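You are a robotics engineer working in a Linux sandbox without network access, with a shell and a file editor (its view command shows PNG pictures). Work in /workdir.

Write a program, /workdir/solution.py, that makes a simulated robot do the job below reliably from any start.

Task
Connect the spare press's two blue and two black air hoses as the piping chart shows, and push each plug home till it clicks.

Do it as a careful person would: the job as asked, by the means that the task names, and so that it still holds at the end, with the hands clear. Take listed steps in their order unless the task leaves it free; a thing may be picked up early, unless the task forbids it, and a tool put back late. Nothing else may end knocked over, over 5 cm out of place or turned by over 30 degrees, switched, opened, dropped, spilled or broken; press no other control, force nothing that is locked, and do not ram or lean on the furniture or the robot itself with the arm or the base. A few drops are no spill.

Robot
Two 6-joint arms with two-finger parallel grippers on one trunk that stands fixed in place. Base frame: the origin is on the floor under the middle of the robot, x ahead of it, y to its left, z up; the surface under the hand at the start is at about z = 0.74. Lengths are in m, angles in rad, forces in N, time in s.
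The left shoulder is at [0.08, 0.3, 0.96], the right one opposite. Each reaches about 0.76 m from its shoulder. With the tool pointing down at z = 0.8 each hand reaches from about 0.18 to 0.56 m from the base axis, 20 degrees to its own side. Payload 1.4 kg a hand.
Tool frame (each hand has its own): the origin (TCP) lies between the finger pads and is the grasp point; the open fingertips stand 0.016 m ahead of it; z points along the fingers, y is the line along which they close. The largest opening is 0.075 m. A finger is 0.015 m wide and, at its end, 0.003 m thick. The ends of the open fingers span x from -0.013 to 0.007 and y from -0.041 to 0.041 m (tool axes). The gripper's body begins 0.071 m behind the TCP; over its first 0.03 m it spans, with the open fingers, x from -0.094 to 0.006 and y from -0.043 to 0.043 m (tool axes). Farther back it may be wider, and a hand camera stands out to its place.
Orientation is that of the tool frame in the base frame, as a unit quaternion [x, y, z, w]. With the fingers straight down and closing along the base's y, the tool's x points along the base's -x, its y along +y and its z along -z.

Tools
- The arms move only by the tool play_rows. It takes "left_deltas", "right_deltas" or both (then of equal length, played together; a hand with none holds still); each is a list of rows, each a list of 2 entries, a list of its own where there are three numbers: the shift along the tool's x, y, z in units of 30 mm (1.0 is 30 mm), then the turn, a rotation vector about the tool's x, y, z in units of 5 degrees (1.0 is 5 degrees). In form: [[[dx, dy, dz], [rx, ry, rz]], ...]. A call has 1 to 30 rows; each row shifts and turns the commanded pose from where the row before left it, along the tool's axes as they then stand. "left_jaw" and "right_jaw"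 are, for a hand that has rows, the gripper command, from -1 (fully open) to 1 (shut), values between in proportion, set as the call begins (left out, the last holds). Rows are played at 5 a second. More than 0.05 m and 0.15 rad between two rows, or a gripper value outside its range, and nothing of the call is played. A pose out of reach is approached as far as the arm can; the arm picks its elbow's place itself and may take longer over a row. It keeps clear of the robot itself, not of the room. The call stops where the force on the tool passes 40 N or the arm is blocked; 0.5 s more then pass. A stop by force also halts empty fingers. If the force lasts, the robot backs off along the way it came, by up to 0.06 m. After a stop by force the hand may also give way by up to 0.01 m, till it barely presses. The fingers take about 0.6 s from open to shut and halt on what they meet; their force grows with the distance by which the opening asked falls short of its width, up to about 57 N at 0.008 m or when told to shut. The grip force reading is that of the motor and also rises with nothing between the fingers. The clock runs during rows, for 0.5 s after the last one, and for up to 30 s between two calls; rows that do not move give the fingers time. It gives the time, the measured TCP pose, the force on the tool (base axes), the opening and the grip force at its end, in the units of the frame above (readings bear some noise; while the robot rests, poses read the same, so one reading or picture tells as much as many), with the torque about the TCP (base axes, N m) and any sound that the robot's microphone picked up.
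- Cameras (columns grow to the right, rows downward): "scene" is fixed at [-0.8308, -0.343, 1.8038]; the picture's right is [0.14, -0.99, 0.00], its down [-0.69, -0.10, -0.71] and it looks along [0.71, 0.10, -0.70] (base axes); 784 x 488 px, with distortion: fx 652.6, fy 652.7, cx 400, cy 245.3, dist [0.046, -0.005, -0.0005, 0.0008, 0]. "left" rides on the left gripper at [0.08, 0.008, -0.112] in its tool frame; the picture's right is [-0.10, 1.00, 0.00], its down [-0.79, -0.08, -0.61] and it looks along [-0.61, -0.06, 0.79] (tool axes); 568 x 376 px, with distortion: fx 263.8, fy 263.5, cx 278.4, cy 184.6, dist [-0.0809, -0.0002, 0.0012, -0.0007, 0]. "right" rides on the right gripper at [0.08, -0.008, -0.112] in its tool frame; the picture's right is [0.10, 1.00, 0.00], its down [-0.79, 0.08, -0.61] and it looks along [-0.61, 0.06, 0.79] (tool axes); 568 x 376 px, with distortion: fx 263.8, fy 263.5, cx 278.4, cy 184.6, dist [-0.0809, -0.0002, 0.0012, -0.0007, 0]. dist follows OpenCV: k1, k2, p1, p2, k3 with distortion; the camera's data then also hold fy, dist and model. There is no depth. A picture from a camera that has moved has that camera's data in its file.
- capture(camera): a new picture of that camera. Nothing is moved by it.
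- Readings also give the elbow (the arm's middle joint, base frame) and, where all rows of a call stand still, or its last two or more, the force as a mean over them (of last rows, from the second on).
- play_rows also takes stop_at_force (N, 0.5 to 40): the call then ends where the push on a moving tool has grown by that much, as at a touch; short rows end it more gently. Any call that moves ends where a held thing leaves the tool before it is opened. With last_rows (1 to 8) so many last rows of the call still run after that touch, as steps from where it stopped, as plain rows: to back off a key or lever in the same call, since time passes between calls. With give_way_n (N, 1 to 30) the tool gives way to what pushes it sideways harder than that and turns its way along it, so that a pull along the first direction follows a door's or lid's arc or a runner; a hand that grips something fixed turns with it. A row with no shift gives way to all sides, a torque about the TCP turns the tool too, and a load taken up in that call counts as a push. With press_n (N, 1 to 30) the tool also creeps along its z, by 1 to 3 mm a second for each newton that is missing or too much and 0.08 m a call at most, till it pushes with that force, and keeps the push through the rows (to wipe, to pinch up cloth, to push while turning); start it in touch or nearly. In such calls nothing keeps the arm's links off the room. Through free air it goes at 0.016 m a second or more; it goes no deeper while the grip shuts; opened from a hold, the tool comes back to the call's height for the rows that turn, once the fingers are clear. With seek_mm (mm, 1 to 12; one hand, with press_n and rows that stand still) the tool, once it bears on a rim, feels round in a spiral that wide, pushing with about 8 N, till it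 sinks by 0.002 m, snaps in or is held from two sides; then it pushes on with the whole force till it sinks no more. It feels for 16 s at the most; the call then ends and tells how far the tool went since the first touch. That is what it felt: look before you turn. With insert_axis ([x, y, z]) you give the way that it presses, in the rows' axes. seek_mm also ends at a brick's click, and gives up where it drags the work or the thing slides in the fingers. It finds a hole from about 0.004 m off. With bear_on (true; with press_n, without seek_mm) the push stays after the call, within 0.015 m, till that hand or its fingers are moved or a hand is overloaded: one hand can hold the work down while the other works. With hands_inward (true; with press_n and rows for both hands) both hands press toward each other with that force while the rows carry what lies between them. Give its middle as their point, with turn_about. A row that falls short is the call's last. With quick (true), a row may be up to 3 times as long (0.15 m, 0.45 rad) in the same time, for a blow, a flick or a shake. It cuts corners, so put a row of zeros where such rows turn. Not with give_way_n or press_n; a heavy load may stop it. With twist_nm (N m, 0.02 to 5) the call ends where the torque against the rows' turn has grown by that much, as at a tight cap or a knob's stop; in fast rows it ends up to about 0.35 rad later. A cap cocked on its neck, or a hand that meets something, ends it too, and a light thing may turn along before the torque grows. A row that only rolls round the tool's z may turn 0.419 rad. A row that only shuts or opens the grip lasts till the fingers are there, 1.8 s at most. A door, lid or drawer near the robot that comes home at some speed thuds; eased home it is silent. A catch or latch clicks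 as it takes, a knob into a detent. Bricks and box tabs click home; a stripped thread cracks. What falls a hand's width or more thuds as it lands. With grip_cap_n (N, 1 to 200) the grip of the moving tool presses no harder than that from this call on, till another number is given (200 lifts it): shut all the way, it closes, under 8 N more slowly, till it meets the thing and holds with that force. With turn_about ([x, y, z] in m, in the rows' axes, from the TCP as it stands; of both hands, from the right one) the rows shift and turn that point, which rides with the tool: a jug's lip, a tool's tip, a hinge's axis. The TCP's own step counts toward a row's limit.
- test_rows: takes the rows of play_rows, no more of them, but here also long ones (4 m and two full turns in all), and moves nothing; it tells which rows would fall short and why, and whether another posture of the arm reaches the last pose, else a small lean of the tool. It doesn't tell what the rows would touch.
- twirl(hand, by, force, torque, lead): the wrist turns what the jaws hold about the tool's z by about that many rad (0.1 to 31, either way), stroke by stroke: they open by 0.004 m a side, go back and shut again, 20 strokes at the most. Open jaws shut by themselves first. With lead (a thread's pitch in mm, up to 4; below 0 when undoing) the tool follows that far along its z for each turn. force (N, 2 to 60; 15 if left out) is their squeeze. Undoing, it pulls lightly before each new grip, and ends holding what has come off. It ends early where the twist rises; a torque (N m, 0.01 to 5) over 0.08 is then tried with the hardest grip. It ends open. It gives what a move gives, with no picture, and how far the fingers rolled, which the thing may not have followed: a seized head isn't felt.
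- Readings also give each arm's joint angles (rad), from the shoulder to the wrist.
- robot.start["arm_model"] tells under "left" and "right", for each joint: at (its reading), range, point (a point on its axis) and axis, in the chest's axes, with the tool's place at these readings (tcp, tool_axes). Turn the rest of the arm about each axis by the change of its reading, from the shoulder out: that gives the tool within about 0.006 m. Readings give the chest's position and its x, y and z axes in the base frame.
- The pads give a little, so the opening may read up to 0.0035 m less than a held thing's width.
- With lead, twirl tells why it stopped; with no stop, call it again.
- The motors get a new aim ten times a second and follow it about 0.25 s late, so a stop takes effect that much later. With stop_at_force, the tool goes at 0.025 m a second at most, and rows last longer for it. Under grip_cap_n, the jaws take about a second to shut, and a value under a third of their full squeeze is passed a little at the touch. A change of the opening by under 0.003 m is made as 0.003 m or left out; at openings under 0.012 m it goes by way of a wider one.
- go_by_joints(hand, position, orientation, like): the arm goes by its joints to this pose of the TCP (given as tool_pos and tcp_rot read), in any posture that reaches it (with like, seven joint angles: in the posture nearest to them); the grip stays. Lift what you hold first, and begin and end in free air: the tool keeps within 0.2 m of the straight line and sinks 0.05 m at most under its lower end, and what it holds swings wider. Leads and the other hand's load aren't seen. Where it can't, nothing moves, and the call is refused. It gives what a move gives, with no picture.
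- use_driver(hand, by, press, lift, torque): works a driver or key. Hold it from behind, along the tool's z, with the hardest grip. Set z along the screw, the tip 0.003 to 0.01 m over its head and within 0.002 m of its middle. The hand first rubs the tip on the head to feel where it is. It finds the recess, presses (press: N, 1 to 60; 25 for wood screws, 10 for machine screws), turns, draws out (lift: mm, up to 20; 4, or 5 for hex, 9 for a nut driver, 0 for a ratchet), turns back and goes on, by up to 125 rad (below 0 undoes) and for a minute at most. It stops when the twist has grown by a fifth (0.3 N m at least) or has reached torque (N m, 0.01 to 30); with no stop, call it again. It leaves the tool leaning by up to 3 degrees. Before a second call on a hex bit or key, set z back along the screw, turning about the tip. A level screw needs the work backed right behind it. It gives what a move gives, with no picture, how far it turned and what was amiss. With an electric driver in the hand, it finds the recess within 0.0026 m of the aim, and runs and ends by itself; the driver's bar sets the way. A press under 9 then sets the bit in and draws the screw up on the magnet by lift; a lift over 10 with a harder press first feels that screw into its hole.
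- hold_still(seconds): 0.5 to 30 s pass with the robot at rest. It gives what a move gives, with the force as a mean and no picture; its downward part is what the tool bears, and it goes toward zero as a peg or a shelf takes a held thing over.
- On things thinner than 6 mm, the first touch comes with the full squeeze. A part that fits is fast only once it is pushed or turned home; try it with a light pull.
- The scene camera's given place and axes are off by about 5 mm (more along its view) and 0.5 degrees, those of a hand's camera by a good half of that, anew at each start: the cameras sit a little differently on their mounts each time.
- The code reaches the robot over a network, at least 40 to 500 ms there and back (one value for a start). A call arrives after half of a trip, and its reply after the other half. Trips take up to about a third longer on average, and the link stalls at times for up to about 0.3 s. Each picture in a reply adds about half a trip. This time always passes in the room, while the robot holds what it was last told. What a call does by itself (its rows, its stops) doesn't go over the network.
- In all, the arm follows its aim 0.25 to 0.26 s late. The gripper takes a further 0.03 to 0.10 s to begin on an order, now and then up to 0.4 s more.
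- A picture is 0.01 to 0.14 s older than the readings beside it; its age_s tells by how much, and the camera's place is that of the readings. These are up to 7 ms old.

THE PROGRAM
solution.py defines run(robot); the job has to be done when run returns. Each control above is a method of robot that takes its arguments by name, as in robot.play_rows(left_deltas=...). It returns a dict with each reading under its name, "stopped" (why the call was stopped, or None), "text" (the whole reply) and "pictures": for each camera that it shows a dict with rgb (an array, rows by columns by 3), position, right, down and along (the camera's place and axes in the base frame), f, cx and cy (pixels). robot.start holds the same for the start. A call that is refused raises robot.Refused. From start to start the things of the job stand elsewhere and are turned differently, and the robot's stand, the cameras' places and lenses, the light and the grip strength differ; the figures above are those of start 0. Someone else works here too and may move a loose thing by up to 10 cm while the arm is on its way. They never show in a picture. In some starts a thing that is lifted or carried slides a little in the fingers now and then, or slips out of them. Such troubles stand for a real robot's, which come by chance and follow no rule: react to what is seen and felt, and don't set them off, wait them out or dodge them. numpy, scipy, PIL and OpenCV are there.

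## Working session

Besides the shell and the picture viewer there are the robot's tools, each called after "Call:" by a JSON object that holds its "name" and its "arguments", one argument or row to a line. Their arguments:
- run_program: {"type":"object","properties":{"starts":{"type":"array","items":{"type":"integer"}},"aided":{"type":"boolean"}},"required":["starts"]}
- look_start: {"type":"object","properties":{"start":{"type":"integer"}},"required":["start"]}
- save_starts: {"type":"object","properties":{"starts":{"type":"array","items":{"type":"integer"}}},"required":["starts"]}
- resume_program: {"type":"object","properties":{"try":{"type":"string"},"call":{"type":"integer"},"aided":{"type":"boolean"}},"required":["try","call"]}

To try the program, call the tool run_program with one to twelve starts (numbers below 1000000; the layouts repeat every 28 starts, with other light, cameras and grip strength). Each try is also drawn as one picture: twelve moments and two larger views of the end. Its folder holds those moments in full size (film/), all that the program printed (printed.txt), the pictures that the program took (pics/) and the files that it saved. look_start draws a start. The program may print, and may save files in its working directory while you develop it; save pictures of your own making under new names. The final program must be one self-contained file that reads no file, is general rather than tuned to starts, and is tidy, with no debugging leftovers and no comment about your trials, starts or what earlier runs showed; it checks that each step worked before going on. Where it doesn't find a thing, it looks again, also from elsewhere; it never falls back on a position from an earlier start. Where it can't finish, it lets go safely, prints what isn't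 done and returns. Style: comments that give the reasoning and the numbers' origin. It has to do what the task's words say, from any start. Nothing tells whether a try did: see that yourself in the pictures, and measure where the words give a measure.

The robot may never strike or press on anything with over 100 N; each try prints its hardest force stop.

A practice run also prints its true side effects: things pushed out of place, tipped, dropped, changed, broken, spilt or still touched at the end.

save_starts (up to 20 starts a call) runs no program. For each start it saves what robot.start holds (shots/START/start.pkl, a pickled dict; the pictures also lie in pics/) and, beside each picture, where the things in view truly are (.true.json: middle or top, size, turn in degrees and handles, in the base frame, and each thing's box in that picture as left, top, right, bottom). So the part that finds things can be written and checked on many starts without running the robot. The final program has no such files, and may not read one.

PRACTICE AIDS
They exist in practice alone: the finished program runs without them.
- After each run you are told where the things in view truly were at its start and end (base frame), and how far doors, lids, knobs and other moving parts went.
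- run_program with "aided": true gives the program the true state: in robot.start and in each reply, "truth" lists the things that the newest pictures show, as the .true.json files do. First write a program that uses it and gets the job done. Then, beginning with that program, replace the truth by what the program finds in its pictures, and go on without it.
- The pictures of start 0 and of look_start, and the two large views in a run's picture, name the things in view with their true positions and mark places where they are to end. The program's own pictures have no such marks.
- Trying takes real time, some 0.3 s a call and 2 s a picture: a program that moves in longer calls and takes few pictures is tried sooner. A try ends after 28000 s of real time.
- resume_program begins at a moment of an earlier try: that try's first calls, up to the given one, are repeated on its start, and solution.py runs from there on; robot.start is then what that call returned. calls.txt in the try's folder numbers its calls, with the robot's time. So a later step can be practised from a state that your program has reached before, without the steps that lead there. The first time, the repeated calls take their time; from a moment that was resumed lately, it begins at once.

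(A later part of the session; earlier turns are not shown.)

```bash
cd /workdir && cat src/50_bench.py && cat dev/d5.py dev/maps.py dev/lib.py
```

```text
# ---------------------------------------------------------------- what stands where

SHOULDERS = np.array([[(0.06 - x, y - half, 0), (0.06 + x, y + half, top)] for y in (-0.3, 0.3)
                      for x, half, top in ((0.046, 0.048, 1.1), (0.03, 0.1, 0.885))])  # as test_rows has them
POSTS = np.array([[(-0.06, -0.06, 0), (0.06, 0.06, 2.0)], *SHOULDERS])  # these can't be passed overhead
# The chart stands somewhere within these, in the press's frame. It leans back at 54 degrees.
CHART_BOXES = np.array([[(-0.27, 0.07 + 0.72 * rise, 0), (0.27, 0.45, rise)] for rise in np.arange(0.015, 0.28, 0.025)])
CELL, CORNER, CELLS = 2.5 * MM, np.array([-0.6, -1.1]), (640, 880)
GRID = np.dstack([*np.moveaxis(CORNER + CELL * np.moveaxis(np.indices(CELLS), 0, -1), -1, 0), np.full(CELLS, LYING_Z)])
TRAVEL_Z = 0.85  # the fingertips then pass over seated plugs and all of the press but its knob


def cells_of(X):
    i = np.clip((X[..., :2] - CORNER) / CELL + 0.5, 0, np.array(CELLS) - 1).astype(int)
    return i[..., 0], i[..., 1]


def behind_platform(plug, camera):
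    """Whether the platform hides part of a plug at that frame from the camera, or nearly so."""
    return hidden_by(PLATFORM[None], apply(plug, patch((-16, 8), (-8, 8))), camera[:3, 3], 8 * MM).any()


def lowest_tip(pose, opening):
    """How high the lowest corner of the fingertips is."""
    return apply(pose, [(x, s * opening / 2, FINGERTIP) for x in (-0.007, FINGER_BACK) for s in (-1, 1)])[:, 2].min()


def hand_points(hand, poses, opening):
    """Points on the underside of the hand and its camera at these frames."""
    z = np.r_[16:-45:-6, -53, -62] * MM
    thick, far = (np.interp(-z, -FINGER[:, 0], FINGER[:, i]) for i in (1, 2))
    far = np.minimum(far, -0.0185 + 0.95 * z)  # the slanting edge as it collides is straight
    points = [np.c_[FINGER_BACK + (far - FINGER_BACK) * k, s * (opening / 2 + thick * (1 - 0.7 * k)), z]
              for s in (-1, 1) for k in (0, 0.5, 1)]
    points.append([(x, y, -0.071) for x in np.linspace(-0.094, 0.006, 5) for y in (-0.05, -0.025, 0, 0.025, 0.05)])
    ball = unit([(x, y, z) for x in (-1, 0, 1) for y in (-1, 0, 1) for z in (0, 1) if x or y or z])
    points += [(0.084, 0, -0.117) + 0.022 * ball, [(0.03, 0, -0.11), (0.05, 0, -0.11)]]
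    R, p = poses[..., :3, :3], poses[..., :3, 3]
    # A wrist motor sticks out on the side away from the shoulder.
    wrist = p - R @ WRIST_TO_TCP
    motor = wrist + 0.11 * level(heading_of(wrist - arm_base(hand))) - 0.04 * UP
    return np.concatenate([np.vstack(points) @ np.swapaxes(R, -1, -2) + p[..., None, :], motor[..., None, :]], -2)


def gaps_to(boxes, X):
    x, y, z = np.moveaxis(X.astype(np.float32), -1, 0)
    for low, high in np.float32(boxes):
        across, along = np.maximum(low[0] - x, x - high[0]), np.maximum(low[1] - y, y - high[1])
        yield np.hypot(across.clip(0), along.clip(0)) + np.maximum(across, along).clip(max=0), z - high[2]


def body_room(hand, q, opening):
    """How far the hand is from the robot's own body, which the robot judges by its readings."""
    points = hand_points(hand, tool_frame(hand, q), opening)
    motor = np.linalg.norm(points - arm_base(hand), axis=-1) - 0.069  # the shoulder's
    return np.min([motor, *(np.maximum(*gap) for gap in gaps_to([PLATFORM, *POSTS], points))], axis=(0, -1))


class Bench:
    """Keeps the press's place and both arms' joint offsets up to date from the pictures (a Kalman filter),
    and knows how high things stand everywhere."""

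    UNKNOWNS, PRESS, ARM = 23, slice(20, 23), {'left': slice(0, 10), 'right': slice(10, 20)}

    def __init__(self, robot):
        self.arms = {hand: Arm(robot, hand) for hand in SIDE}
        self.place = None  # x, y and yaw of the press
        unsure = np.r_[np.array([0.6, 0.9, 0.8, 3, 2, 3]) * DEG, np.array([3, 4, 2]) * MM, 0.4 * DEG]
        self.spread = np.diag(np.r_[unsure, unsure, 0.05, 0.05, 0.2] ** 2)
        self.plugged = set()
        self.chart = None  # the press's frame when it was found: the chart stands behind that
        self.loose, self.failed = [], []  # the plugs on the table, and the grips that have failed
        self.ground = {name: np.zeros(CELLS, np.float32) for name in ('seen', 'table', *COLOURS)}  # as last seen

    @property
    def press(self):
        return frame(spin(2, self.place[2]), (*self.place[:2], TABLE))

    def expect(self, arm):
        """The camera's frame relative to the press, and how that changes with the unknowns."""
        def view(change):
            x, y, yaw = self.place + change[self.PRESS]
            camera = arm.pose_with(arm.error + change[self.ARM[arm.hand]]) @ arm.mount
            return inverse(frame(spin(2, yaw), (x, y, TABLE))) @ camera
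        expected = view(np.zeros(self.UNKNOWNS))
        return expected, np.array([untwist(inverse(expected) @ view(1e-5 * e)) for e in np.eye(self.UNKNOWNS)]).T / 1e-5

    def learn(self, miss, H, noise):
        gain = self.spread @ H.T @ np.linalg.inv(H @ self.spread @ H.T + noise)
        change = gain @ miss
        self.spread -= gain @ H @ self.spread
        self.place = self.place + change[self.PRESS]
        for arm in self.arms.values():
            arm.error = arm.error + change[self.ARM[arm.hand]]

    def doubt_press(self, distance):
        self.spread[self.PRESS, self.PRESS] += np.diag([distance, distance, distance / 0.15]) ** 2

    def press_slid(self, u, distance):
        """Pushed near one end, the press turns about a point beyond its middle, as pictures of it show."""
        self.place = self.place + distance * np.r_[0.5 * self.press[:2, 1], np.sign(u) / 0.4]
        self.doubt_press(0.003 + 0.3 * abs(distance))

    def doubt_arm(self, arm):
        """The offsets change a little with the posture."""
        own = self.ARM[arm.hand]
        self.spread[own, own] += np.diag(np.array([0.02, 0.06, 0.06, 0.15, 0.15, 0.1, 0, 0, 0, 0]) * DEG) ** 2

    def observe(self, arm, shot, search=False):
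        """Finds the press in the picture and learns from it. Returns the camera's frame relative to it, or None."""
        unmodelled, fit = spread_of(0.3 * DEG, 1.2 * MM), None
        if self.place is not None:
            expected, H = self.expect(arm)
            spread = H @ self.spread @ H.T + unmodelled
            fit = fit_press(shot, [expected], expected, 4 * spread, self.plugged)
            in_view = shot.shows(shot.project(PRESS_EDGES.point, expected)).mean()
            search |= in_view > 0.6 and not behind_platform(self.press, shot.pose) and np.linalg.norm(expected[:3, 3]) < 0.45
            if fit is None and in_view > 0.2:
                near = np.random.default_rng(0).multivariate_normal(np.zeros(6), 2 * spread + spread_of(DEG, 4 * MM), 1500)
                fit = fit_press(shot, climb(shot, expected @ twist(near), 30), expected, 25 * spread, self.plugged)
        if fit is None and search:
            starts = search_press(shot)
            fit = fit_press(shot, starts, starts[0], spread_of(5 * DEG, 0.03), self.plugged, 60) if len(starts) else None
            if fit is not None:
                press = shot.pose @ inverse(fit[0])
                if press[2, 2] < np.cos(12 * DEG) or abs(press[2, 3] - TABLE) > 0.05:
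                    return None
                self.place = np.r_[press[:2, 3], heading_of(press[:3, 0])]
                self.chart = self.press if self.chart is None else self.chart
                self.doubt_press(0.03)
        if fit is None:
            return None
        seen, noise = fit[0], np.linalg.inv(fit[1] + np.linalg.inv(spread_of(5 * DEG, 0.03))) + unmodelled
        expected, H = self.expect(arm)
        miss = untwist(inverse(expected) @ seen)
        if miss @ np.linalg.solve(H @ self.spread @ H.T + noise, miss) > 40:
            self.doubt_press(0.01)  # too far off for chance: it has been moved
        self.learn(miss, H, noise)
        shot.pose = arm.pose @ arm.mount
        return seen

    def touched_table(self, arm, surely):
        """Learns from fingertips that rest on the table; unless that is sure, they may rest on a hose."""
        def height(change):
            return lowest_tip(arm.pose_with(arm.error + change[self.ARM[arm.hand]]), arm.opening)
        now = height(np.zeros(self.UNKNOWNS))
        H = np.array([[(height(1e-5 * e) - now) / 1e-5 for e in np.eye(self.UNKNOWNS)]])
        self.doubt_arm(arm)
        if now - TABLE < (9 if surely else 2) * MM + 2 * np.sqrt(H @ self.spread @ H.T):
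            self.learn(np.array([TABLE - now]), H, np.eye(1) * (0.5 * MM) ** 2)

    def look(self, arm, search=False):
        shot = arm.look()
        shot.view = self.observe(arm, shot, search)
        if self.place is not None and arm.held is None:
            self.note_table(shot)
        return shot

    def in_sight(self, shot, X, pose=None):
        """Which points the picture shows, near enough and not behind the press or the platform."""
        pose = shot.pose if pose is None else pose
        eye, back = pose[:3, 3], inverse(self.press)
        seen = shot.shows(shot.project(X, pose)) & (np.linalg.norm(X - eye, axis=1) < min(0.52, 2.4 * (eye[2] - TABLE)))
        seen[seen] = ~hidden_by(PLATFORM[None], X[seen], eye, 4 * MM)
        seen[seen] = ~hidden_by(PRESS_BOXES[1:], apply(back, X[seen]), apply(back, eye), MM)
        return seen

    def note_table(self, shot):
        """Enters what lies on the table in this picture, in place of what was known there."""
        low, high = (cells_of(shot.pose[:3, 3] + d) for d in (-0.42, 0.42))
        window = np.s_[low[0]:high[0], low[1]:high[1]]
        places = GRID[window]
        seen = self.in_sight(shot, places.reshape(-1, 3)).reshape(places.shape[:2])
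        uv, ground = shot.project(places[seen]), {}
        for name in ('table', 'metal', *COLOURS):
            ground[name] = np.zeros(seen.shape, np.float32)
            ground[name][seen] = sample(shot.maps[name], uv)
        for name, known in self.ground.items():
            known[window][seen] = ground[name][seen] if name in ground else 1
        old = [plug for plug in self.loose if not self.in_sight(shot, apply(plug.pose, patch((-32, 0, 30), (-14, 14)))).all()
               and self.ground['table'][cells_of(apply(plug.pose, patch(range(-15, 11, 5), (-5, 0, 5))))].mean() < 0.85]
        # The platform's dark edge may look like a plug's collar.
        new = [plug for plug in spot_plugs(shot, places, ground)
               if not self.is_seated(shot, plug) and not behind_platform(plug.pose, shot.pose)]
        for plug in new:
            same = [other for other in old if other.colour == plug.colour and np.linalg.norm(other.place - plug.place) < 0.03]
            if same:
                old.remove(min(same, key=lambda other: np.linalg.norm(other.place - plug.place)))
        known, self.loose = old + sorted(new, key=lambda plug: plug.score), []
        for colour in COLOURS:  # where there seem to be too many, the newest and clearest are believed
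            self.loose += [plug for plug in reversed(known) if plug.colour == colour][:self.unplugged(colour)]

    def unplugged(self, colour):
        return sum(COLOUR_OF[port] == colour for port in PORT_U if port not in self.plugged)

    def trace(self, plug):
        """Follows the plug's hose over the map, as the best of many smooth paths along its colour.

        Returns the path, and the side of the plug to which the hose bends: 1 for its left, -1 for its right.
        """
        likely = blur(np.maximum(self.ground[plug.colour], 0.25 * (1 - self.ground['table'])), 0.8).clip(0, 0.5)
        paths, start = apply(plug.pose, [[(-TIP, 0, 0)]]), heading_of(-plug.pose[:3, 0])
        headings, scores, turns = np.array([start]), np.zeros(1), np.arange(-28, 29, 7) * DEG
        for along in np.arange(0, HOSE_LENGTH, 0.008) / HOSE_LENGTH:
            parent, turn = np.repeat(np.arange(len(paths)), len(turns)), np.tile(turns, len(paths))
            headings = headings[parent] + turn
            ends = paths[parent, -1] + 0.008 * level(headings)
            stiffness = 0.3 if 0.35 < along < 0.65 else 3  # it bends mostly in the middle
            scores = scores[parent] + sample(likely, ((ends[:, :2] - CORNER) / CELL)[:, ::-1]) - stiffness * turn ** 2
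            order = np.argsort(-scores)
            _, first = np.unique(np.c_[(*cells_of(ends), np.rint(headings / 0.25))][order], axis=0, return_index=True)
            keep = order[np.sort(first)[:600]]
            paths, headings, scores = np.concatenate([paths[parent[keep]], ends[keep, None]], 1), headings[keep], scores[keep]
        best = np.argmax(scores + 2 * np.any([np.linalg.norm(paths[:, -1] - other.place, axis=1) < 0.03 for other in self.loose
                                              if other.colour == plug.colour and other is not plug], axis=0))
        return paths[best], 1 if headings[best] < start else -1

    def stretches(self, colour, path, farthest):
        """Places at which a hose can be pinched, up to that far along the path from its plug."""
        for i in range(round(farthest / 0.008), 4, -2):
            pose = frame(spin(2, heading_of(path[i - 2] - path[i + 2])), path[i])
            beside = apply(pose, patch(range(-24, 5, 4), (-17, -14, -11, -8, 8, 11, 14, 17)))
            if self.ground[colour][cells_of(path[i - 2:i + 3])].mean() > 0.2:
                yield Stretch(colour, pose, path, 0.008 * i, 4 * (1 - self.ground['table'][cells_of(beside)].mean()))

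    def forget_hose(self, colour, path):
        """Takes the hose along this path off the map, as it is about to be moved."""
        gone = [other for other in self.loose if other.colour == colour
                and min(np.linalg.norm(apply(other.pose, (-TIP, 0, 0)) - path[0]) + 0.02, np.linalg.norm(other.place - path[-1])) < 0.03]
        self.loose = [other for other in self.loose if other not in gone]
        hose = np.zeros(CELLS, np.uint8)
        for X in (path, *(apply(other.pose, patch((-20, 20), (0,))) for other in gone)):
            cv2.polylines(hose, [np.c_[cells_of(X)][:, ::-1].astype(np.int32)], False, 1, 7)
        self.ground['table'][hose > 0], self.ground[colour][hose > 0] = 1, 0

    def failures(self, grip):
        """A cost for trying again where a grip has failed, most of all in the same way.

        A hose that could not be pinched may stand off the table for some way.
        """
        return sum(1.5 + ((old.hand, old.flip) == (grip.hand, grip.flip)) + (old.pitch == grip.pitch) for old in self.failed
                   if np.linalg.norm(old.plug.place - grip.plug.place) < (0.06 if old.plug.back and grip.plug.back else 0.015))

    def is_seated(self, shot, plug):
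        """Whether what was taken for a plug on the table is one in a port, in the same line of sight."""
        eye = shot.pose[:3, 3]
        return any(np.linalg.norm(np.cross(apply(self.press, mouth(port) - [0, 0.01, 0]) - eye, unit(plug.place - eye))) < 0.012
                   for port in self.plugged)

    def gaps(self, X, port=None):
        """For each box that the hands must keep off: how far the points lie beside it, and how far above its top.

        The fitting of the port that is being worked on is left out.
        """
        yield from gaps_to([PLATFORM], X)
        if self.place is not None:
            fittings = [[mouth(other) - [RING, 0.04 * (other in self.plugged), PORT_Z], mouth(other) + [RING, 0.013, RING]]
                        for other in PORT_U if other != port]
            now, at_first = apply(inverse(self.press), X), apply(inverse(self.chart), X)
            yield from gaps_to([*PRESS_BOXES, *fittings], now)
            at_first[..., 1] = np.minimum(at_first[..., 1], now[..., 1])  # the chart is behind the press wherever that has slid
            yield from gaps_to(CHART_BOXES, at_first)

    def too_low(self, hand, poses, opening, margin):
        """By how much the hand at these frames has to rise to keep the margin; below 0 where it is clear."""
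        return np.max([np.where(beside < margin, margin - above, -1).max(-1)
                       for beside, above in self.gaps(hand_points(hand, poses, opening))], axis=0)

    def room(self, X, port=None):
        """How far points are from the nearest fixture."""
        return np.min([np.maximum(*gap) for gap in self.gaps(X, port)], axis=0)

    def clearance(self, hand, poses, opening, port=None):
        """How far the hand at these frames is from the nearest fixture; -1 where the arm can't reach."""
        kept, q = np.full(poses.shape[:-2], -1.0), self.arms[hand].angles(poses)
        reached = joint_room(q) > 0.05
        kept[reached] = np.minimum(self.room(hand_points(hand, poses[reached], opening), port).min(-1),
                                   body_room(hand, q[reached], opening))
        return kept

    def route(self, arm, start, goal, opening, height, lane=None):
        """Frames round the shoulder from above the start to above the goal, at that height at least.

        With lane, they keep that far in front of the press's middle while they pass it, and go round
        the platform rather than over it, where a carried hose would stay lying.
        """
        ends = np.array([polar(arm.hand, start), polar(arm.hand, goal)])
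        way = np.linspace(*ends, int(np.abs((ends[1] - ends[0]) / [0.06, 0.02, 1, 0.12, 0.12, 0.12]).max()) + 3)
        if lane is not None:
            detours = np.arange(-0.3, 0.1, 0.005)
            tried = way[1:-1, None] + detours[:, None] * [0, 1, 0, 0, 0, 0]
            tried[..., 2] = np.maximum(tried[..., 2], height)
            poses = from_polar(arm.hand, tried)
            u, v, _ = np.moveaxis(apply(inverse(self.press), poses[..., :3, 3]), -1, 0)
            cost = (np.abs(detours) + 3 * (v + lane - 2 * (np.abs(u) - 0.24).clip(0)).clip(0) + 30 * (0.215 - tried[..., 1]).clip(0)
                    + 10 * self.too_low(arm.hand, poses, opening, 0.018).clip(0))
            way[1:-1, 1] += detours[cost.argmin(1)]
        floor = way[:, 2] + self.too_low(arm.hand, from_polar(arm.hand, way), opening, 0.02 if lane is None else 0.01)
        way[:, 2] = np.maximum(way[:, 2], ndimage.maximum_filter1d(np.maximum(floor, height), 7))
        for _ in range(25):  # up there the arm reaches less far, and the wrist bends down less
            q = arm.angles(from_polar(arm.hand, way))
            way[:, 1] += 0.004 * (body_room(arm.hand, q, opening) < 0.004) - 0.01 * ~(q[:, 2] > JOINT_LOW[2] - 0.05)
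            way[:, 4] += 2 * DEG * (q[:, 3] > JOINT_HIGH[3] - 0.06)
        return from_polar(arm.hand, way)

    def travel(self, arm, goal, opening=None, height=TRAVEL_Z, lane=None, step=0.04):
        """Takes the hand up, round its shoulder and down to the frame."""
        poses = self.route(arm, arm.pose, goal, max(arm.opening, opening or 0), height, lane)
        if poses[0, 2, 3] > arm.pose[2, 3] + 0.005:
            # It rises straight at first, since the fingers may stand between things.
            clear = shifted(arm.pose, min(poses[0, 2, 3] - arm.pose[2, 3], 0.11) * UP)
            rise = np.array([between(arm.pose, clear, 0.25), between(arm.pose, clear, 0.6), between(clear, poses[0], 0.5)])
            arm.follow([*rise[~np.isnan(arm.angles(rise)).any(1)], poses[0]])
        arm.follow(poses[1:], step, opening)
        if poses[-1, 2, 3] > goal[2, 3] + 0.005:
            arm.settle(poses[-1], 0.004, tries=1)
            arm.follow([between(poses[-1], goal, 0.5), goal], 0.015)
        self.doubt_arm(arm)

    def park(self, arm):
        """Puts an arm out of the other's way, if it isn't."""
        if arm.pose[1, 3] * SIDE[arm.hand] < 0.26 or arm.pose[2, 3] < 0.93:
            self.travel(arm, from_polar(arm.hand, np.array([SIDE[arm.hand] * 15 * DEG, 0.23, 0.99, 0, 0, 0])))

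    def use(self, hand):
        self.park(self.arms['left' if hand == 'right' else 'right'])
        return self.arms[hand]
exec(open('/workdir/dev/lib.py').read())
class Stop(Exception): pass
def fake(s,*a): 
    print('  take',uvh(b,s.grip.plug.pose),s.grip.hand,s.grip.flip)
def fake2(s,start,length): print('  pull',uvh(b,start),length);raise Stop
Handling.take=fake;Handling.draw_out=fake2;Bench.use=lambda s,h:s.arms[h]
for spec in sys.argv[1:]:
    run,n=spec.split(':');job,b=bench_at(run,int(n));print(spec)
    try: print(job.free_hose())
    except Stop: pass
# maps.py RUN:n,n,... ...: ground maps as they stood after those calls
exec(open('dev/lib.py').read())
ims=[];names=[]
for arg in sys.argv[1:]:
  run,ns=arg.split(':');L=log(run);b=Bench(FakeRobot(0))
  idx=[max(i for i,e in enumerate(L) if e['n']<=n) for n in eval('['+ns+']')]
  for i,e in enumerate(L[:max(idx)+1]):
    if e['place'] is None or e.get('held') is not None: continue
    b.place=e['place'];b.plugged=e['plugged']
    if any(0<=k-i<16 for k in idx): b.note_table(shot_of(e))
    if i in idx:
        im=draw_ground(b,crop=False)
        for p in b.loose:
            path,bend=b.trace(p);c=(255,0,255) if bend>0 else (0,255,255)
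            for x in np.c_[cells_of(path[24::3])]: cv2.circle(im,(int(x[1]),int(x[0])),1,c,-1)
            x=cells_of(apply(p.pose,(.035,0,0)));cv2.circle(im,(int(x[1]),int(x[0])),2,c,-1)
        u,v=np.meshgrid(np.arange(-.66,.66,.0025),np.arange(.24,-.42,-.0025))
        ims.append(im[cells_of(apply(b.press,np.dstack([u,v,0*u])))]);names.append('%s [%d]'%(run,e['n']))
cv2.imwrite('/tmp/a.png',montage(ims,2,1.1,names))
# loads all parts of the program into one namespace for offline work
import glob,pickle,sys,json,time
sys.path.insert(0,'/workdir/dev')
for _f in sorted(glob.glob('/workdir/src/*.py')): exec(compile(open(_f).read(),_f,'exec'))
from montage import montage
np.set_printoptions(precision=4,suppress=True,linewidth=200)
def start(s): return pickle.load(open(f'/workdir/shots/{s}/start.pkl','rb'))
def truth(s):
    out=[]
    for c in ('scene','left','right'):
        for t in json.load(open(f'/workdir/shots/{s}/pics/000_{c}.true.json'))['things']:
            if not any(t['name']==o['name'] and t['centre']==o['centre'] for o in out): out.append(t)
    return out
def find(tr,name): return [t for t in tr if t['name']==name]
def pressT(t): return frame(spin(2,t['yaw']*DEG),[t['centre'][0],t['centre'][1],.74])
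def plugdir(t): y=(t['yaw']-90)*DEG;s=np.sin(t['tilt']*DEG);return np.array([np.cos(y)*s,np.sin(y)*s,-np.cos(t["tilt"]*DEG)])
def readT(r,h): return frame(Rotation.from_quat(r[h+'_tcp_rot']).as_matrix(),r[h+'_tool_pos'])
def camT(p): return frame(np.array([p['right'],p['down'],p['along']]).T,p['position'])
def dots(im,uv,s,col=(0,0,255),r=10):
    for u in (np.asarray(uv).reshape(-1,2)+.5)*s-.5:
        if np.isfinite(u).all() and np.abs(u).max()<1e4: cv2.circle(im,tuple((u*8).round().astype(int)),r,col,-1,cv2.LINE_AA,3)
    return im
def big(rgb,s,g=.8): return cv2.resize((255*(rgb[:,:,::-1]/255.)**g).astype(np.uint8),None,fx=s,fy=s,interpolation=cv2.INTER_CUBIC)
def log(run):
    L=pickle.load(open(glob.glob(f'/workdir/runs/{run}/log.pkl')[0],'rb'))
    for e in L:
        for k in ('pose','mount'): e[k][:3,:3]=Rotation.from_matrix(e[k][:3,:3]).as_matrix()
    return L
def shot_of(e,pose=None):
    sh=Shot(dict(e['pic'],rgb=cv2.imdecode(e['png'],1)),e['pose'] if pose is None else pose,e['opening']);sh.mask_hand(e['mount']);sh.view=e['view'];sh.maps=materials(sh);return sh

def draw_ground(b,tr=None,sc=1,crop=True):
    g=b.ground;im=np.dstack([g['blue']*255+g['seen']*40,g['table']*110+g['seen']*40+g['blue']*120,g['black']*200+g['seen']*40]).clip(0,255).astype(np.uint8)
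    def poly(X,c): cv2.polylines(im,[np.c_[cells_of(X)][:,::-1].astype(np.int32)],True,c,1)
    for lo,hi in PRESS_BOXES[:1]: poly(apply(b.press,[(lo[0],lo[1],0),(hi[0],lo[1],0),(hi[0],hi[1],0),(lo[0],hi[1],0)]),(255,255,255))
    lo,hi=PLATFORM;poly(np.array([(lo[0],lo[1],0),(hi[0],lo[1],0),(hi[0],hi[1],0),(lo[0],hi[1],0)]),(0,255,255))
    for p in b.loose: poly(apply(p.pose,patch((-20,),(-6,6)).tolist()+[(.025,0,0)]),(255,255,255))
    if not crop: return im
    return cv2.resize(im[::-1,::-1][50:-80,60:-60],None,fx=sc,fy=sc,interpolation=cv2.INTER_AREA)
class FakeRobot:
    def __init__(s,n): s.start=start(n)
def bench_at(run,n,ground=16):
    L=log(run);job=Job(FakeRobot(0));b=job.bench;E=[x for x in L if x['n']<=n]
    for h,a in b.arms.items():
        own=[x for x in E if x['hand']==h];a.first=own[0]['q'];a.mount=own[-1]['mount'];a.error=np.r_[own[-1]['error'],0][:10];a.q=own[-1]['q'];a.opening=own[-1]['opening'];a.held=own[-1]['held']
    b.place=[x for x in L if x['place'] is not None][5]['place'];b.chart=b.press
    for e in [x for x in E if x['place'] is not None and x['held'] is None][-ground:] if ground else []:
        b.place=e['place'];b.plugged=e['plugged'];b.note_table(shot_of(e))
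    b.place=E[-1]['place'];b.plugged=set(E[-1]['plugged']);job.calibrated=True
    for h,a in b.arms.items(): a.shot=shot_of([x for x in E if x['hand']==h][-1])
    return job,b
def at(b,u,v,h,z=LYING_Z): return b.press@frame(spin(2,(h+90)*DEG),(u*MM,v*MM,z-TABLE))
def uvh(b,T): u,v,z=apply(inverse(b.press),T[:3,3])*1e3;return '(%d,%d,%d)'%(u,v,wrap(heading_of(T[:3,0])-b.place[2]-np.pi/2)/DEG)
def pol(h,T): return (polar(h,T)/[DEG,1e-3,1e-3,DEG,DEG,DEG]).round()
def scatter(x,y,c,title,xl,yl,W=420,H=340):
    im=np.full((H,W,3),255,np.uint8);f=lambda a,b:(int(30+(a-xl[0])/(xl[1]-xl[0])*(W-40)),int(H-20-(b-yl[0])/(yl[1]-yl[0])*(H-45)))
    for a in np.linspace(*xl,5): cv2.line(im,f(a,yl[0]),f(a,yl[1]),(220,)*3);cv2.putText(im,'%g'%a,(f(a,0)[0]-12,H-5),0,.4,(0,0,0))
    for b in np.linspace(*yl,5): cv2.line(im,f(xl[0],b),f(xl[1],b),(220,)*3);cv2.putText(im,'%g'%b,(0,f(0,b)[1]),0,.4,(0,0,0))
    for a,b,k in zip(x,y,c): cv2.circle(im,f(np.clip(a,*xl),np.clip(b,*yl)),3,{'g':(0,160,0),'y':(0,200,200),'o':(0,120,255),'r':(0,0,255),'b':(255,0,0)}[k],-1 if k!='g' else 1)
    cv2.putText(im,title,(30,14),0,.45,(0,0,0));return im
```

```bash
cd /workdir && cat src/60_plan.py
```

```text
# ---------------------------------------------------------------- planning holds

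HOME = 0.01  # how deep the nose goes into a port
SEAT_PITCHES = np.array([12, 6, 18, 24, 0]) * DEG  # the best first
HOVER = 0.06  # from so high above its grip the camera sees a plug clear of the fingers
SPREAD = 0.08  # how far apart the plugs of a hose are laid
STAGE = 0.48  # so far out from the press's middle a hose may be laid ready
PULLS = (0.19, 0.22, 0.25)  # how far a plug is drawn to bring its hose out from under the press: as far as the arm can
REGRIP = 3.0  # the cost of one more grip; a finger that has to land on another hose costs about 1.5
DRAGGING = 4.0  # carried by a plug, a loose hose drags its other end along, and there is no telling where that lands


def grip_frame(place, heading, flip, pitch, roll=0.0):
    """The tool's frame round a lying plug, with the fingertips on the table. With flip, the hand faces its hose.

    The fingers hold well back, or their slanting edges would meet the fitting before the plug is home.
    """
    behind = 3 * MM - 0.01 * pitch if flip else 0.013 - 0.006 * max(pitch, 0)
    p = place - behind * level(np.asarray(heading))
    p[..., 2] = TABLE + FINGERTIP * np.cos(pitch) + FINGER_BACK * np.abs(np.sin(pitch))
    return frame(attitude(heading + flip * np.pi, pitch, roll), p)


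def usual_hold(flip, pitch):
    """A plug's frame in tool axes after such a grip."""
    place = np.array([0, 0, LYING_Z])
    return inverse(grip_frame(place, 0.0, flip, pitch)) @ frame(np.eye(3), place)


def drag_way(start, goal):
    """Tool frames from one grip on the table to another, just high enough to pass over hoses."""
    count = int(np.linalg.norm((goal - start)[:3, 3]) / 0.02) + 2
    way = np.array([between(start, goal, share) for share in np.linspace(0, 1, count)])
    way[:, :3, 3] = np.linspace(start[:3, 3], goal[:3, 3], count) + 0.025 * UP
    return way


def run_in(bench, grip, spots):
    """Tool frames down to each spot, such that the hose trails behind, and by how much their start misses the best one."""
    side, goals = grip.plug.side, grip.frame(spots)[..., None, :, :]
    if side:  # the other leg touches down first, and would lie crossed under this one if the hand came straight in
        slope = np.array([(0.15, side * SPREAD, 0.24), (0.14, side * SPREAD, 0.18), (0.08, side * SPREAD / 3, 0.1), (0.02, 0, 0.03)])
    else:
        slope = np.array([(-0.1, 0, 0.17), (-0.09, 0, 0.09), (-0.06, 0, 0.04), (-0.02, 0, 0.02)])
    best = shifted(goals, slope @ np.swapaxes(spots[..., :3, :3], -1, -2))
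    runs = bench.arms[grip.hand].within_reach(best)
    for _ in range(4):  # a shorter run, where the hand has no room for all of it
        tight = (bench.clearance(grip.hand, runs, 0.014) < 0.012).any(-1)
        runs[..., :2, 3] += 0.5 * tight[..., None, None] * (goals - runs)[..., :2, 3]
    runs = bench.arms[grip.hand].within_reach(runs)
    return runs, np.linalg.norm((runs - best)[..., 0, :3, 3], axis=-1)


def work_zone(bench, X, limit):
    """Which points lie in front of and beside one end of the press, out to that limit along it."""
    u, v, _ = np.moveaxis(apply(inverse(bench.press), X), -1, 0)
    return (0 < u / limit) & (u / limit < 1) & (-0.3 < v) & (v < 0.04)


def port_frame(port, depth):
    """A plug's frame in the press's, with its tip that far inside the port."""
    return frame(spin(2, np.pi / 2), mouth(port) + np.multiply.outer(np.asarray(depth) - TIP, [0, 1, 0]))


def shows_plug(shot, port, colour):
    """Whether the picture shows a plug of that colour home in the port; None if it doesn't show the place."""
    if shot.view is None:
        return None
    home, eye = port_frame(port, HOME), shot.view[:3, 3]
    collar = apply(home, patch((-15, -12.5, -10), (-2.5, 0, 2.5))) + unit((eye - home[:3, 3]) * [1, 0, 1]) * 5 * MM
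    uv, whole = shot.project(collar, shot.view), shot.project(apply(home, patch((-30, -15, 0), (0,))), shot.view)
    if (not shot.shows(whole).all() or np.linalg.norm(eye - home[:3, 3]) > 0.42 or hidden_by(PRESS_BOXES, collar, eye, 2 * MM).any()
            or hidden_by(PLATFORM[None], apply(shot.pose @ inverse(shot.view), collar), shot.pose[:3, 3], 0.01).any()):
        return None
    # At an empty port neither figure passes 0.3.
    return sample(shot.maps[colour], uv).mean() > 0.3 and fit_plug(shot, colour, shot.view, home, PINCHED, (2, 1.5))[1] > 0.3


def seat_room(bench, hand, port, pitch):
    """The hand's clearance while it seats a plug; below 0 if it can't."""
    held = usual_hold(0, pitch)
    poses = bench.press @ port_frame(port, [-0.005, 0]) @ inverse(held)
    q = bench.arms[hand].angles(poses[-1])
    if joint_room(q) < 0.06 or not bench.arms[hand].angles(shifted(poses[0], HOVER * UP))[2] > JOINT_LOW[2]:
        return -1
    aim = q + jacobian(hand, q, held[:3, 3]).T @ bench.press[:3, 1] * 22 / STIFFNESS
    return bench.clearance(hand, poses, 0.014, port).min() if joint_room(aim + [0, 0, 0.15, 0, 0, 0]) > 0.03 else -1


def seaters(bench, port):
    """The hands and pitches that can seat a plug in the port, each with a cost."""
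    ways = {}
    for hand in SIDE:
        # Far from the shoulder and across its line, the wrist gives more under the push.
        offset = apply(inverse(bench.press), arm_base(hand)) - mouth(port)
        awkward = 3 * max(np.hypot(*offset[:2]) - 0.42, 0) + 0.4 * abs(offset[0] / np.hypot(*offset[:2]))
        for i, pitch in enumerate(SEAT_PITCHES):
            room = seat_room(bench, hand, port, pitch)
            if room > 0.001:
                plug = bench.press @ port_frame(port, 0)
                blind = behind_platform(plug, plug @ inverse(usual_hold(0, pitch)) @ bench.arms[hand].mount)
                ways[hand, pitch] = awkward + 0.1 * i + tightness(room) + 0.7 * blind
    return ways


def tightness(room):
    """A cost for coming that near to a fixture. The platform's place is known to about 5 mm."""
    return np.where(room > 0.001, 1.5 * rescale(room, 0.016, 0) ** 2, np.inf)


def strain(q, slack):
    """A cost for joints that come within slack of their ends. Nearly stretched, the arm also sags and follows badly."""
    elbow = np.nan_to_num(q[..., 2])
    return np.where(elbow > 0.8, rescale(joint_room(q), slack, 0.05) + 2 * rescale(elbow, 1.2, 0.8), np.inf)


class Grip:
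    """A way to take a plug."""

    def __init__(self, plug, hand, flip, pitch, roll):
        self.plug, self.hand, self.flip, self.pitch, self.roll = plug, hand, flip, pitch, roll
        self.tilt = 0.0  # added to the pitch for a plug that doesn't lie level

    def frame(self, pose, aside=0.0):
        return grip_frame(pose[..., :3, 3] + aside * pose[..., :3, 1], heading_of(pose[..., :3, 0]),
                          self.flip, self.pitch + self.tilt, self.roll)


def grips_for(bench, plug):
    """Every way to take the plug that keeps the hand clear, with its cost."""
    opening, aside = plug.faces[0] - plug.faces[1], np.mean(plug.faces)
    for hand in SIDE:
        for flip in (0, 1):
            grips = [Grip(plug, hand, flip, pitch, roll) for pitch in (*SEAT_PITCHES, -10 * DEG)
                     for roll in (0.0, -10 * DEG, 10 * DEG)]
            poses = np.array([grip.frame(plug.pose, aside) for grip in grips])
            room = np.minimum(*(bench.clearance(hand, shifted(poses, z * UP), opening) for z in (0, HOVER)))
            for grip, pose, cost in zip(grips, poses, tightness(room) + strain(bench.arms[hand].angles(poses), 0.25)):
                camera = pose @ bench.arms[hand].mount
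                if np.isfinite(cost) and not behind_platform(plug.pose, shifted(camera, (HOVER - 0.01) * UP)):
                    yield grip, (cost + np.interp(plug.crowding, (0, 0.75, 2), (0, 1.1, 9)) + 3 * abs(grip.roll) + abs(grip.pitch - SEAT_PITCHES[0])
                                 + 3 * (1 - plug.score) + 0.7 * behind_platform(plug.pose, camera) + bench.failures(grip))


class Spots:
    """Places and headings at which a plug may be laid down, each with a cost.

    anchor is the port that holds the hose's other end, and limits are those of work zones that it has to keep out of.
    """

    def __init__(self, bench, anchor=None, limits=()):
        self.bench, self.anchor, self.limits = bench, anchor, limits
        u, v, turn = (a.ravel() for a in np.meshgrid(np.arange(-0.52, 0.53, 0.04), np.arange(-0.28, 0.17, 0.04),
                                                     np.arange(-180, 180, 15) * DEG))
        frames = bench.press @ frame(spin(2, turn + np.pi / 2), np.c_[u, v, np.full(len(u), LYING_Z - TABLE)])
        # A loose hose lands as a narrow V about the spot, within some 30 mm of where it is meant to.
        wide = 1 if anchor else 2
        around, leg = patch((-35, 0, 35), wide * np.arange(-30, 31, 15)), patch((-70, -115, -160, -205), wide * np.arange(-20, 21, 20))
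        table = np.maximum(bench.ground['table'], 0.6 * (1 - bench.ground['seen']))
        filled = cv2.morphologyEx(table, cv2.MORPH_CLOSE, np.ones((9, 9)))  # as it would be without hoses
        hoses, off = np.minimum(6 * blur(rescale(filled - table, 0.15, 0.6), 8), 1), 1 - blur(filled, 4)
        cost = np.zeros(len(u))
        for points, crossing, lost in ((around, 10, 8), (leg, 3, 5)):  # the costs of finding a hose and no room there
            X = points @ np.swapaxes(frames[:, :3, :3], 1, 2) + frames[:, None, :3, 3]
            cost += (crossing * hoses[cells_of(X)] + lost * np.maximum(off[cells_of(X)], rescale(bench.room(X), 0.03, 0))).mean(1)
            if anchor is None:  # what hangs over the table's edge stays there
                cost += lost * blur(off, 8)[cells_of(X)].max(1)
            for limit in limits:
                cost += 12 * work_zone(bench, X, limit).mean(1)
        if anchor is not None:  # its bend stays in front of that port, and the plug slides back to suit
            bend_at = apply(bench.press, mouth(anchor) - [0, LEG, 0])
            cost += 60 * (np.linalg.norm(frames[:, :3, 3] - LEG * frames[:, :3, 0] - bend_at, axis=1) - 0.025).clip(0)
        keep = np.argsort(cost)[:2500]
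        self.frames, self.cost, self.u, self.v, self.turn = frames[keep], cost[keep], u[keep], v[keep], turn[keep]
        self.known = {}

    def reach(self, hand, flip, pitch, sway=0.0, point=(0, 0, 0)):
        """The cost of having the hand round that point of each spot's frame, if it is turned by up to sway."""
        if (hand, flip, pitch, sway, point) not in self.known:
            costs, places = [], self.frames[:, :3, 3] + self.frames[:, :3, :3] @ point
            for turn in {-sway, sway}:
                poses = grip_frame(places, heading_of(self.frames[:, :3, 0]) + turn, flip, pitch)
                costs.append(tightness(self.bench.clearance(hand, poses, 0.03) - 0.015)
                             + strain(self.bench.arms[hand].angles(poses), 0.4))
            self.known[hand, flip, pitch, sway, point] = np.max(costs, axis=0)
        return self.known[hand, flip, pitch, sway, point]

    def staging(self, port):
        """The cost of each spot as the one from which a plug is taken to the port."""
        side = np.sign(PORT_U[port])
        hands = {hand for hand, _ in seaters(self.bench, port)} or set(SIDE)
        cost = self.cost + np.min([self.reach(hand, 0, SEAT_PITCHES[0], 25 * DEG) for hand in hands], axis=0)
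        if self.anchor is not None:
            return cost
        cost = cost + 0.4 * np.abs(self.turn) + 3 * np.abs(self.v + 0.06) + 5 * np.abs(side * self.u - 0.36)
        return np.where((side * (self.u - PORT_U[port]) > 0.09) & (np.abs(self.turn) < 46 * DEG), cost, np.inf)

    def best(self, grip, port):
        """Where to lay a plug held so, on its way to the port: a frame, and the cost with all further grips."""
        point = (-grip.plug.back, 0 if self.anchor else -grip.plug.side * SPREAD / 2, 0)
        final, here = self.staging(port), self.reach(grip.hand, grip.flip, grip.pitch, 0, point)
        # Failing a staging spot, any spot will do from which another grip reaches one.
        again, later = (0 if self.anchor else -WAIST, 0, 0), 2 if self.limits else np.inf  # by then, the work zones are free
        onward = [self.cost + self.reach(hand, flip, SEAT_PITCHES[0], 25 * DEG, again) + REGRIP
                  + (self.reach(hand, flip, SEAT_PITCHES[0], 0, again) + final).min(initial=later) for hand in SIDE for flip in (0, 1)]
        total, held = here + np.min([final, *onward], axis=0), self.frames @ frame(np.eye(3), point)
        if self.anchor is not None:
            span = np.linalg.norm(held[:, :3, 3] - apply(self.bench.press, mouth(self.anchor)), axis=1)
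            total[span > 0.03 + 0.85 * grip.plug.slack] = np.inf
        order = np.argsort(total)[:40 if self.anchor else 200]
        total, held = total[order], held[order]
        if self.anchor is None:
            total += 15 * run_in(self.bench, grip, held)[1]
        elif grip.plug.back:
            ways = [drag_way(grip.frame(grip.plug.pose), goal) for goal in grip.frame(held)]
            total += [tightness(self.bench.clearance(grip.hand, way, 0.006).min()) for way in ways]
        return held[total.argmin()], total.min() + REGRIP
```

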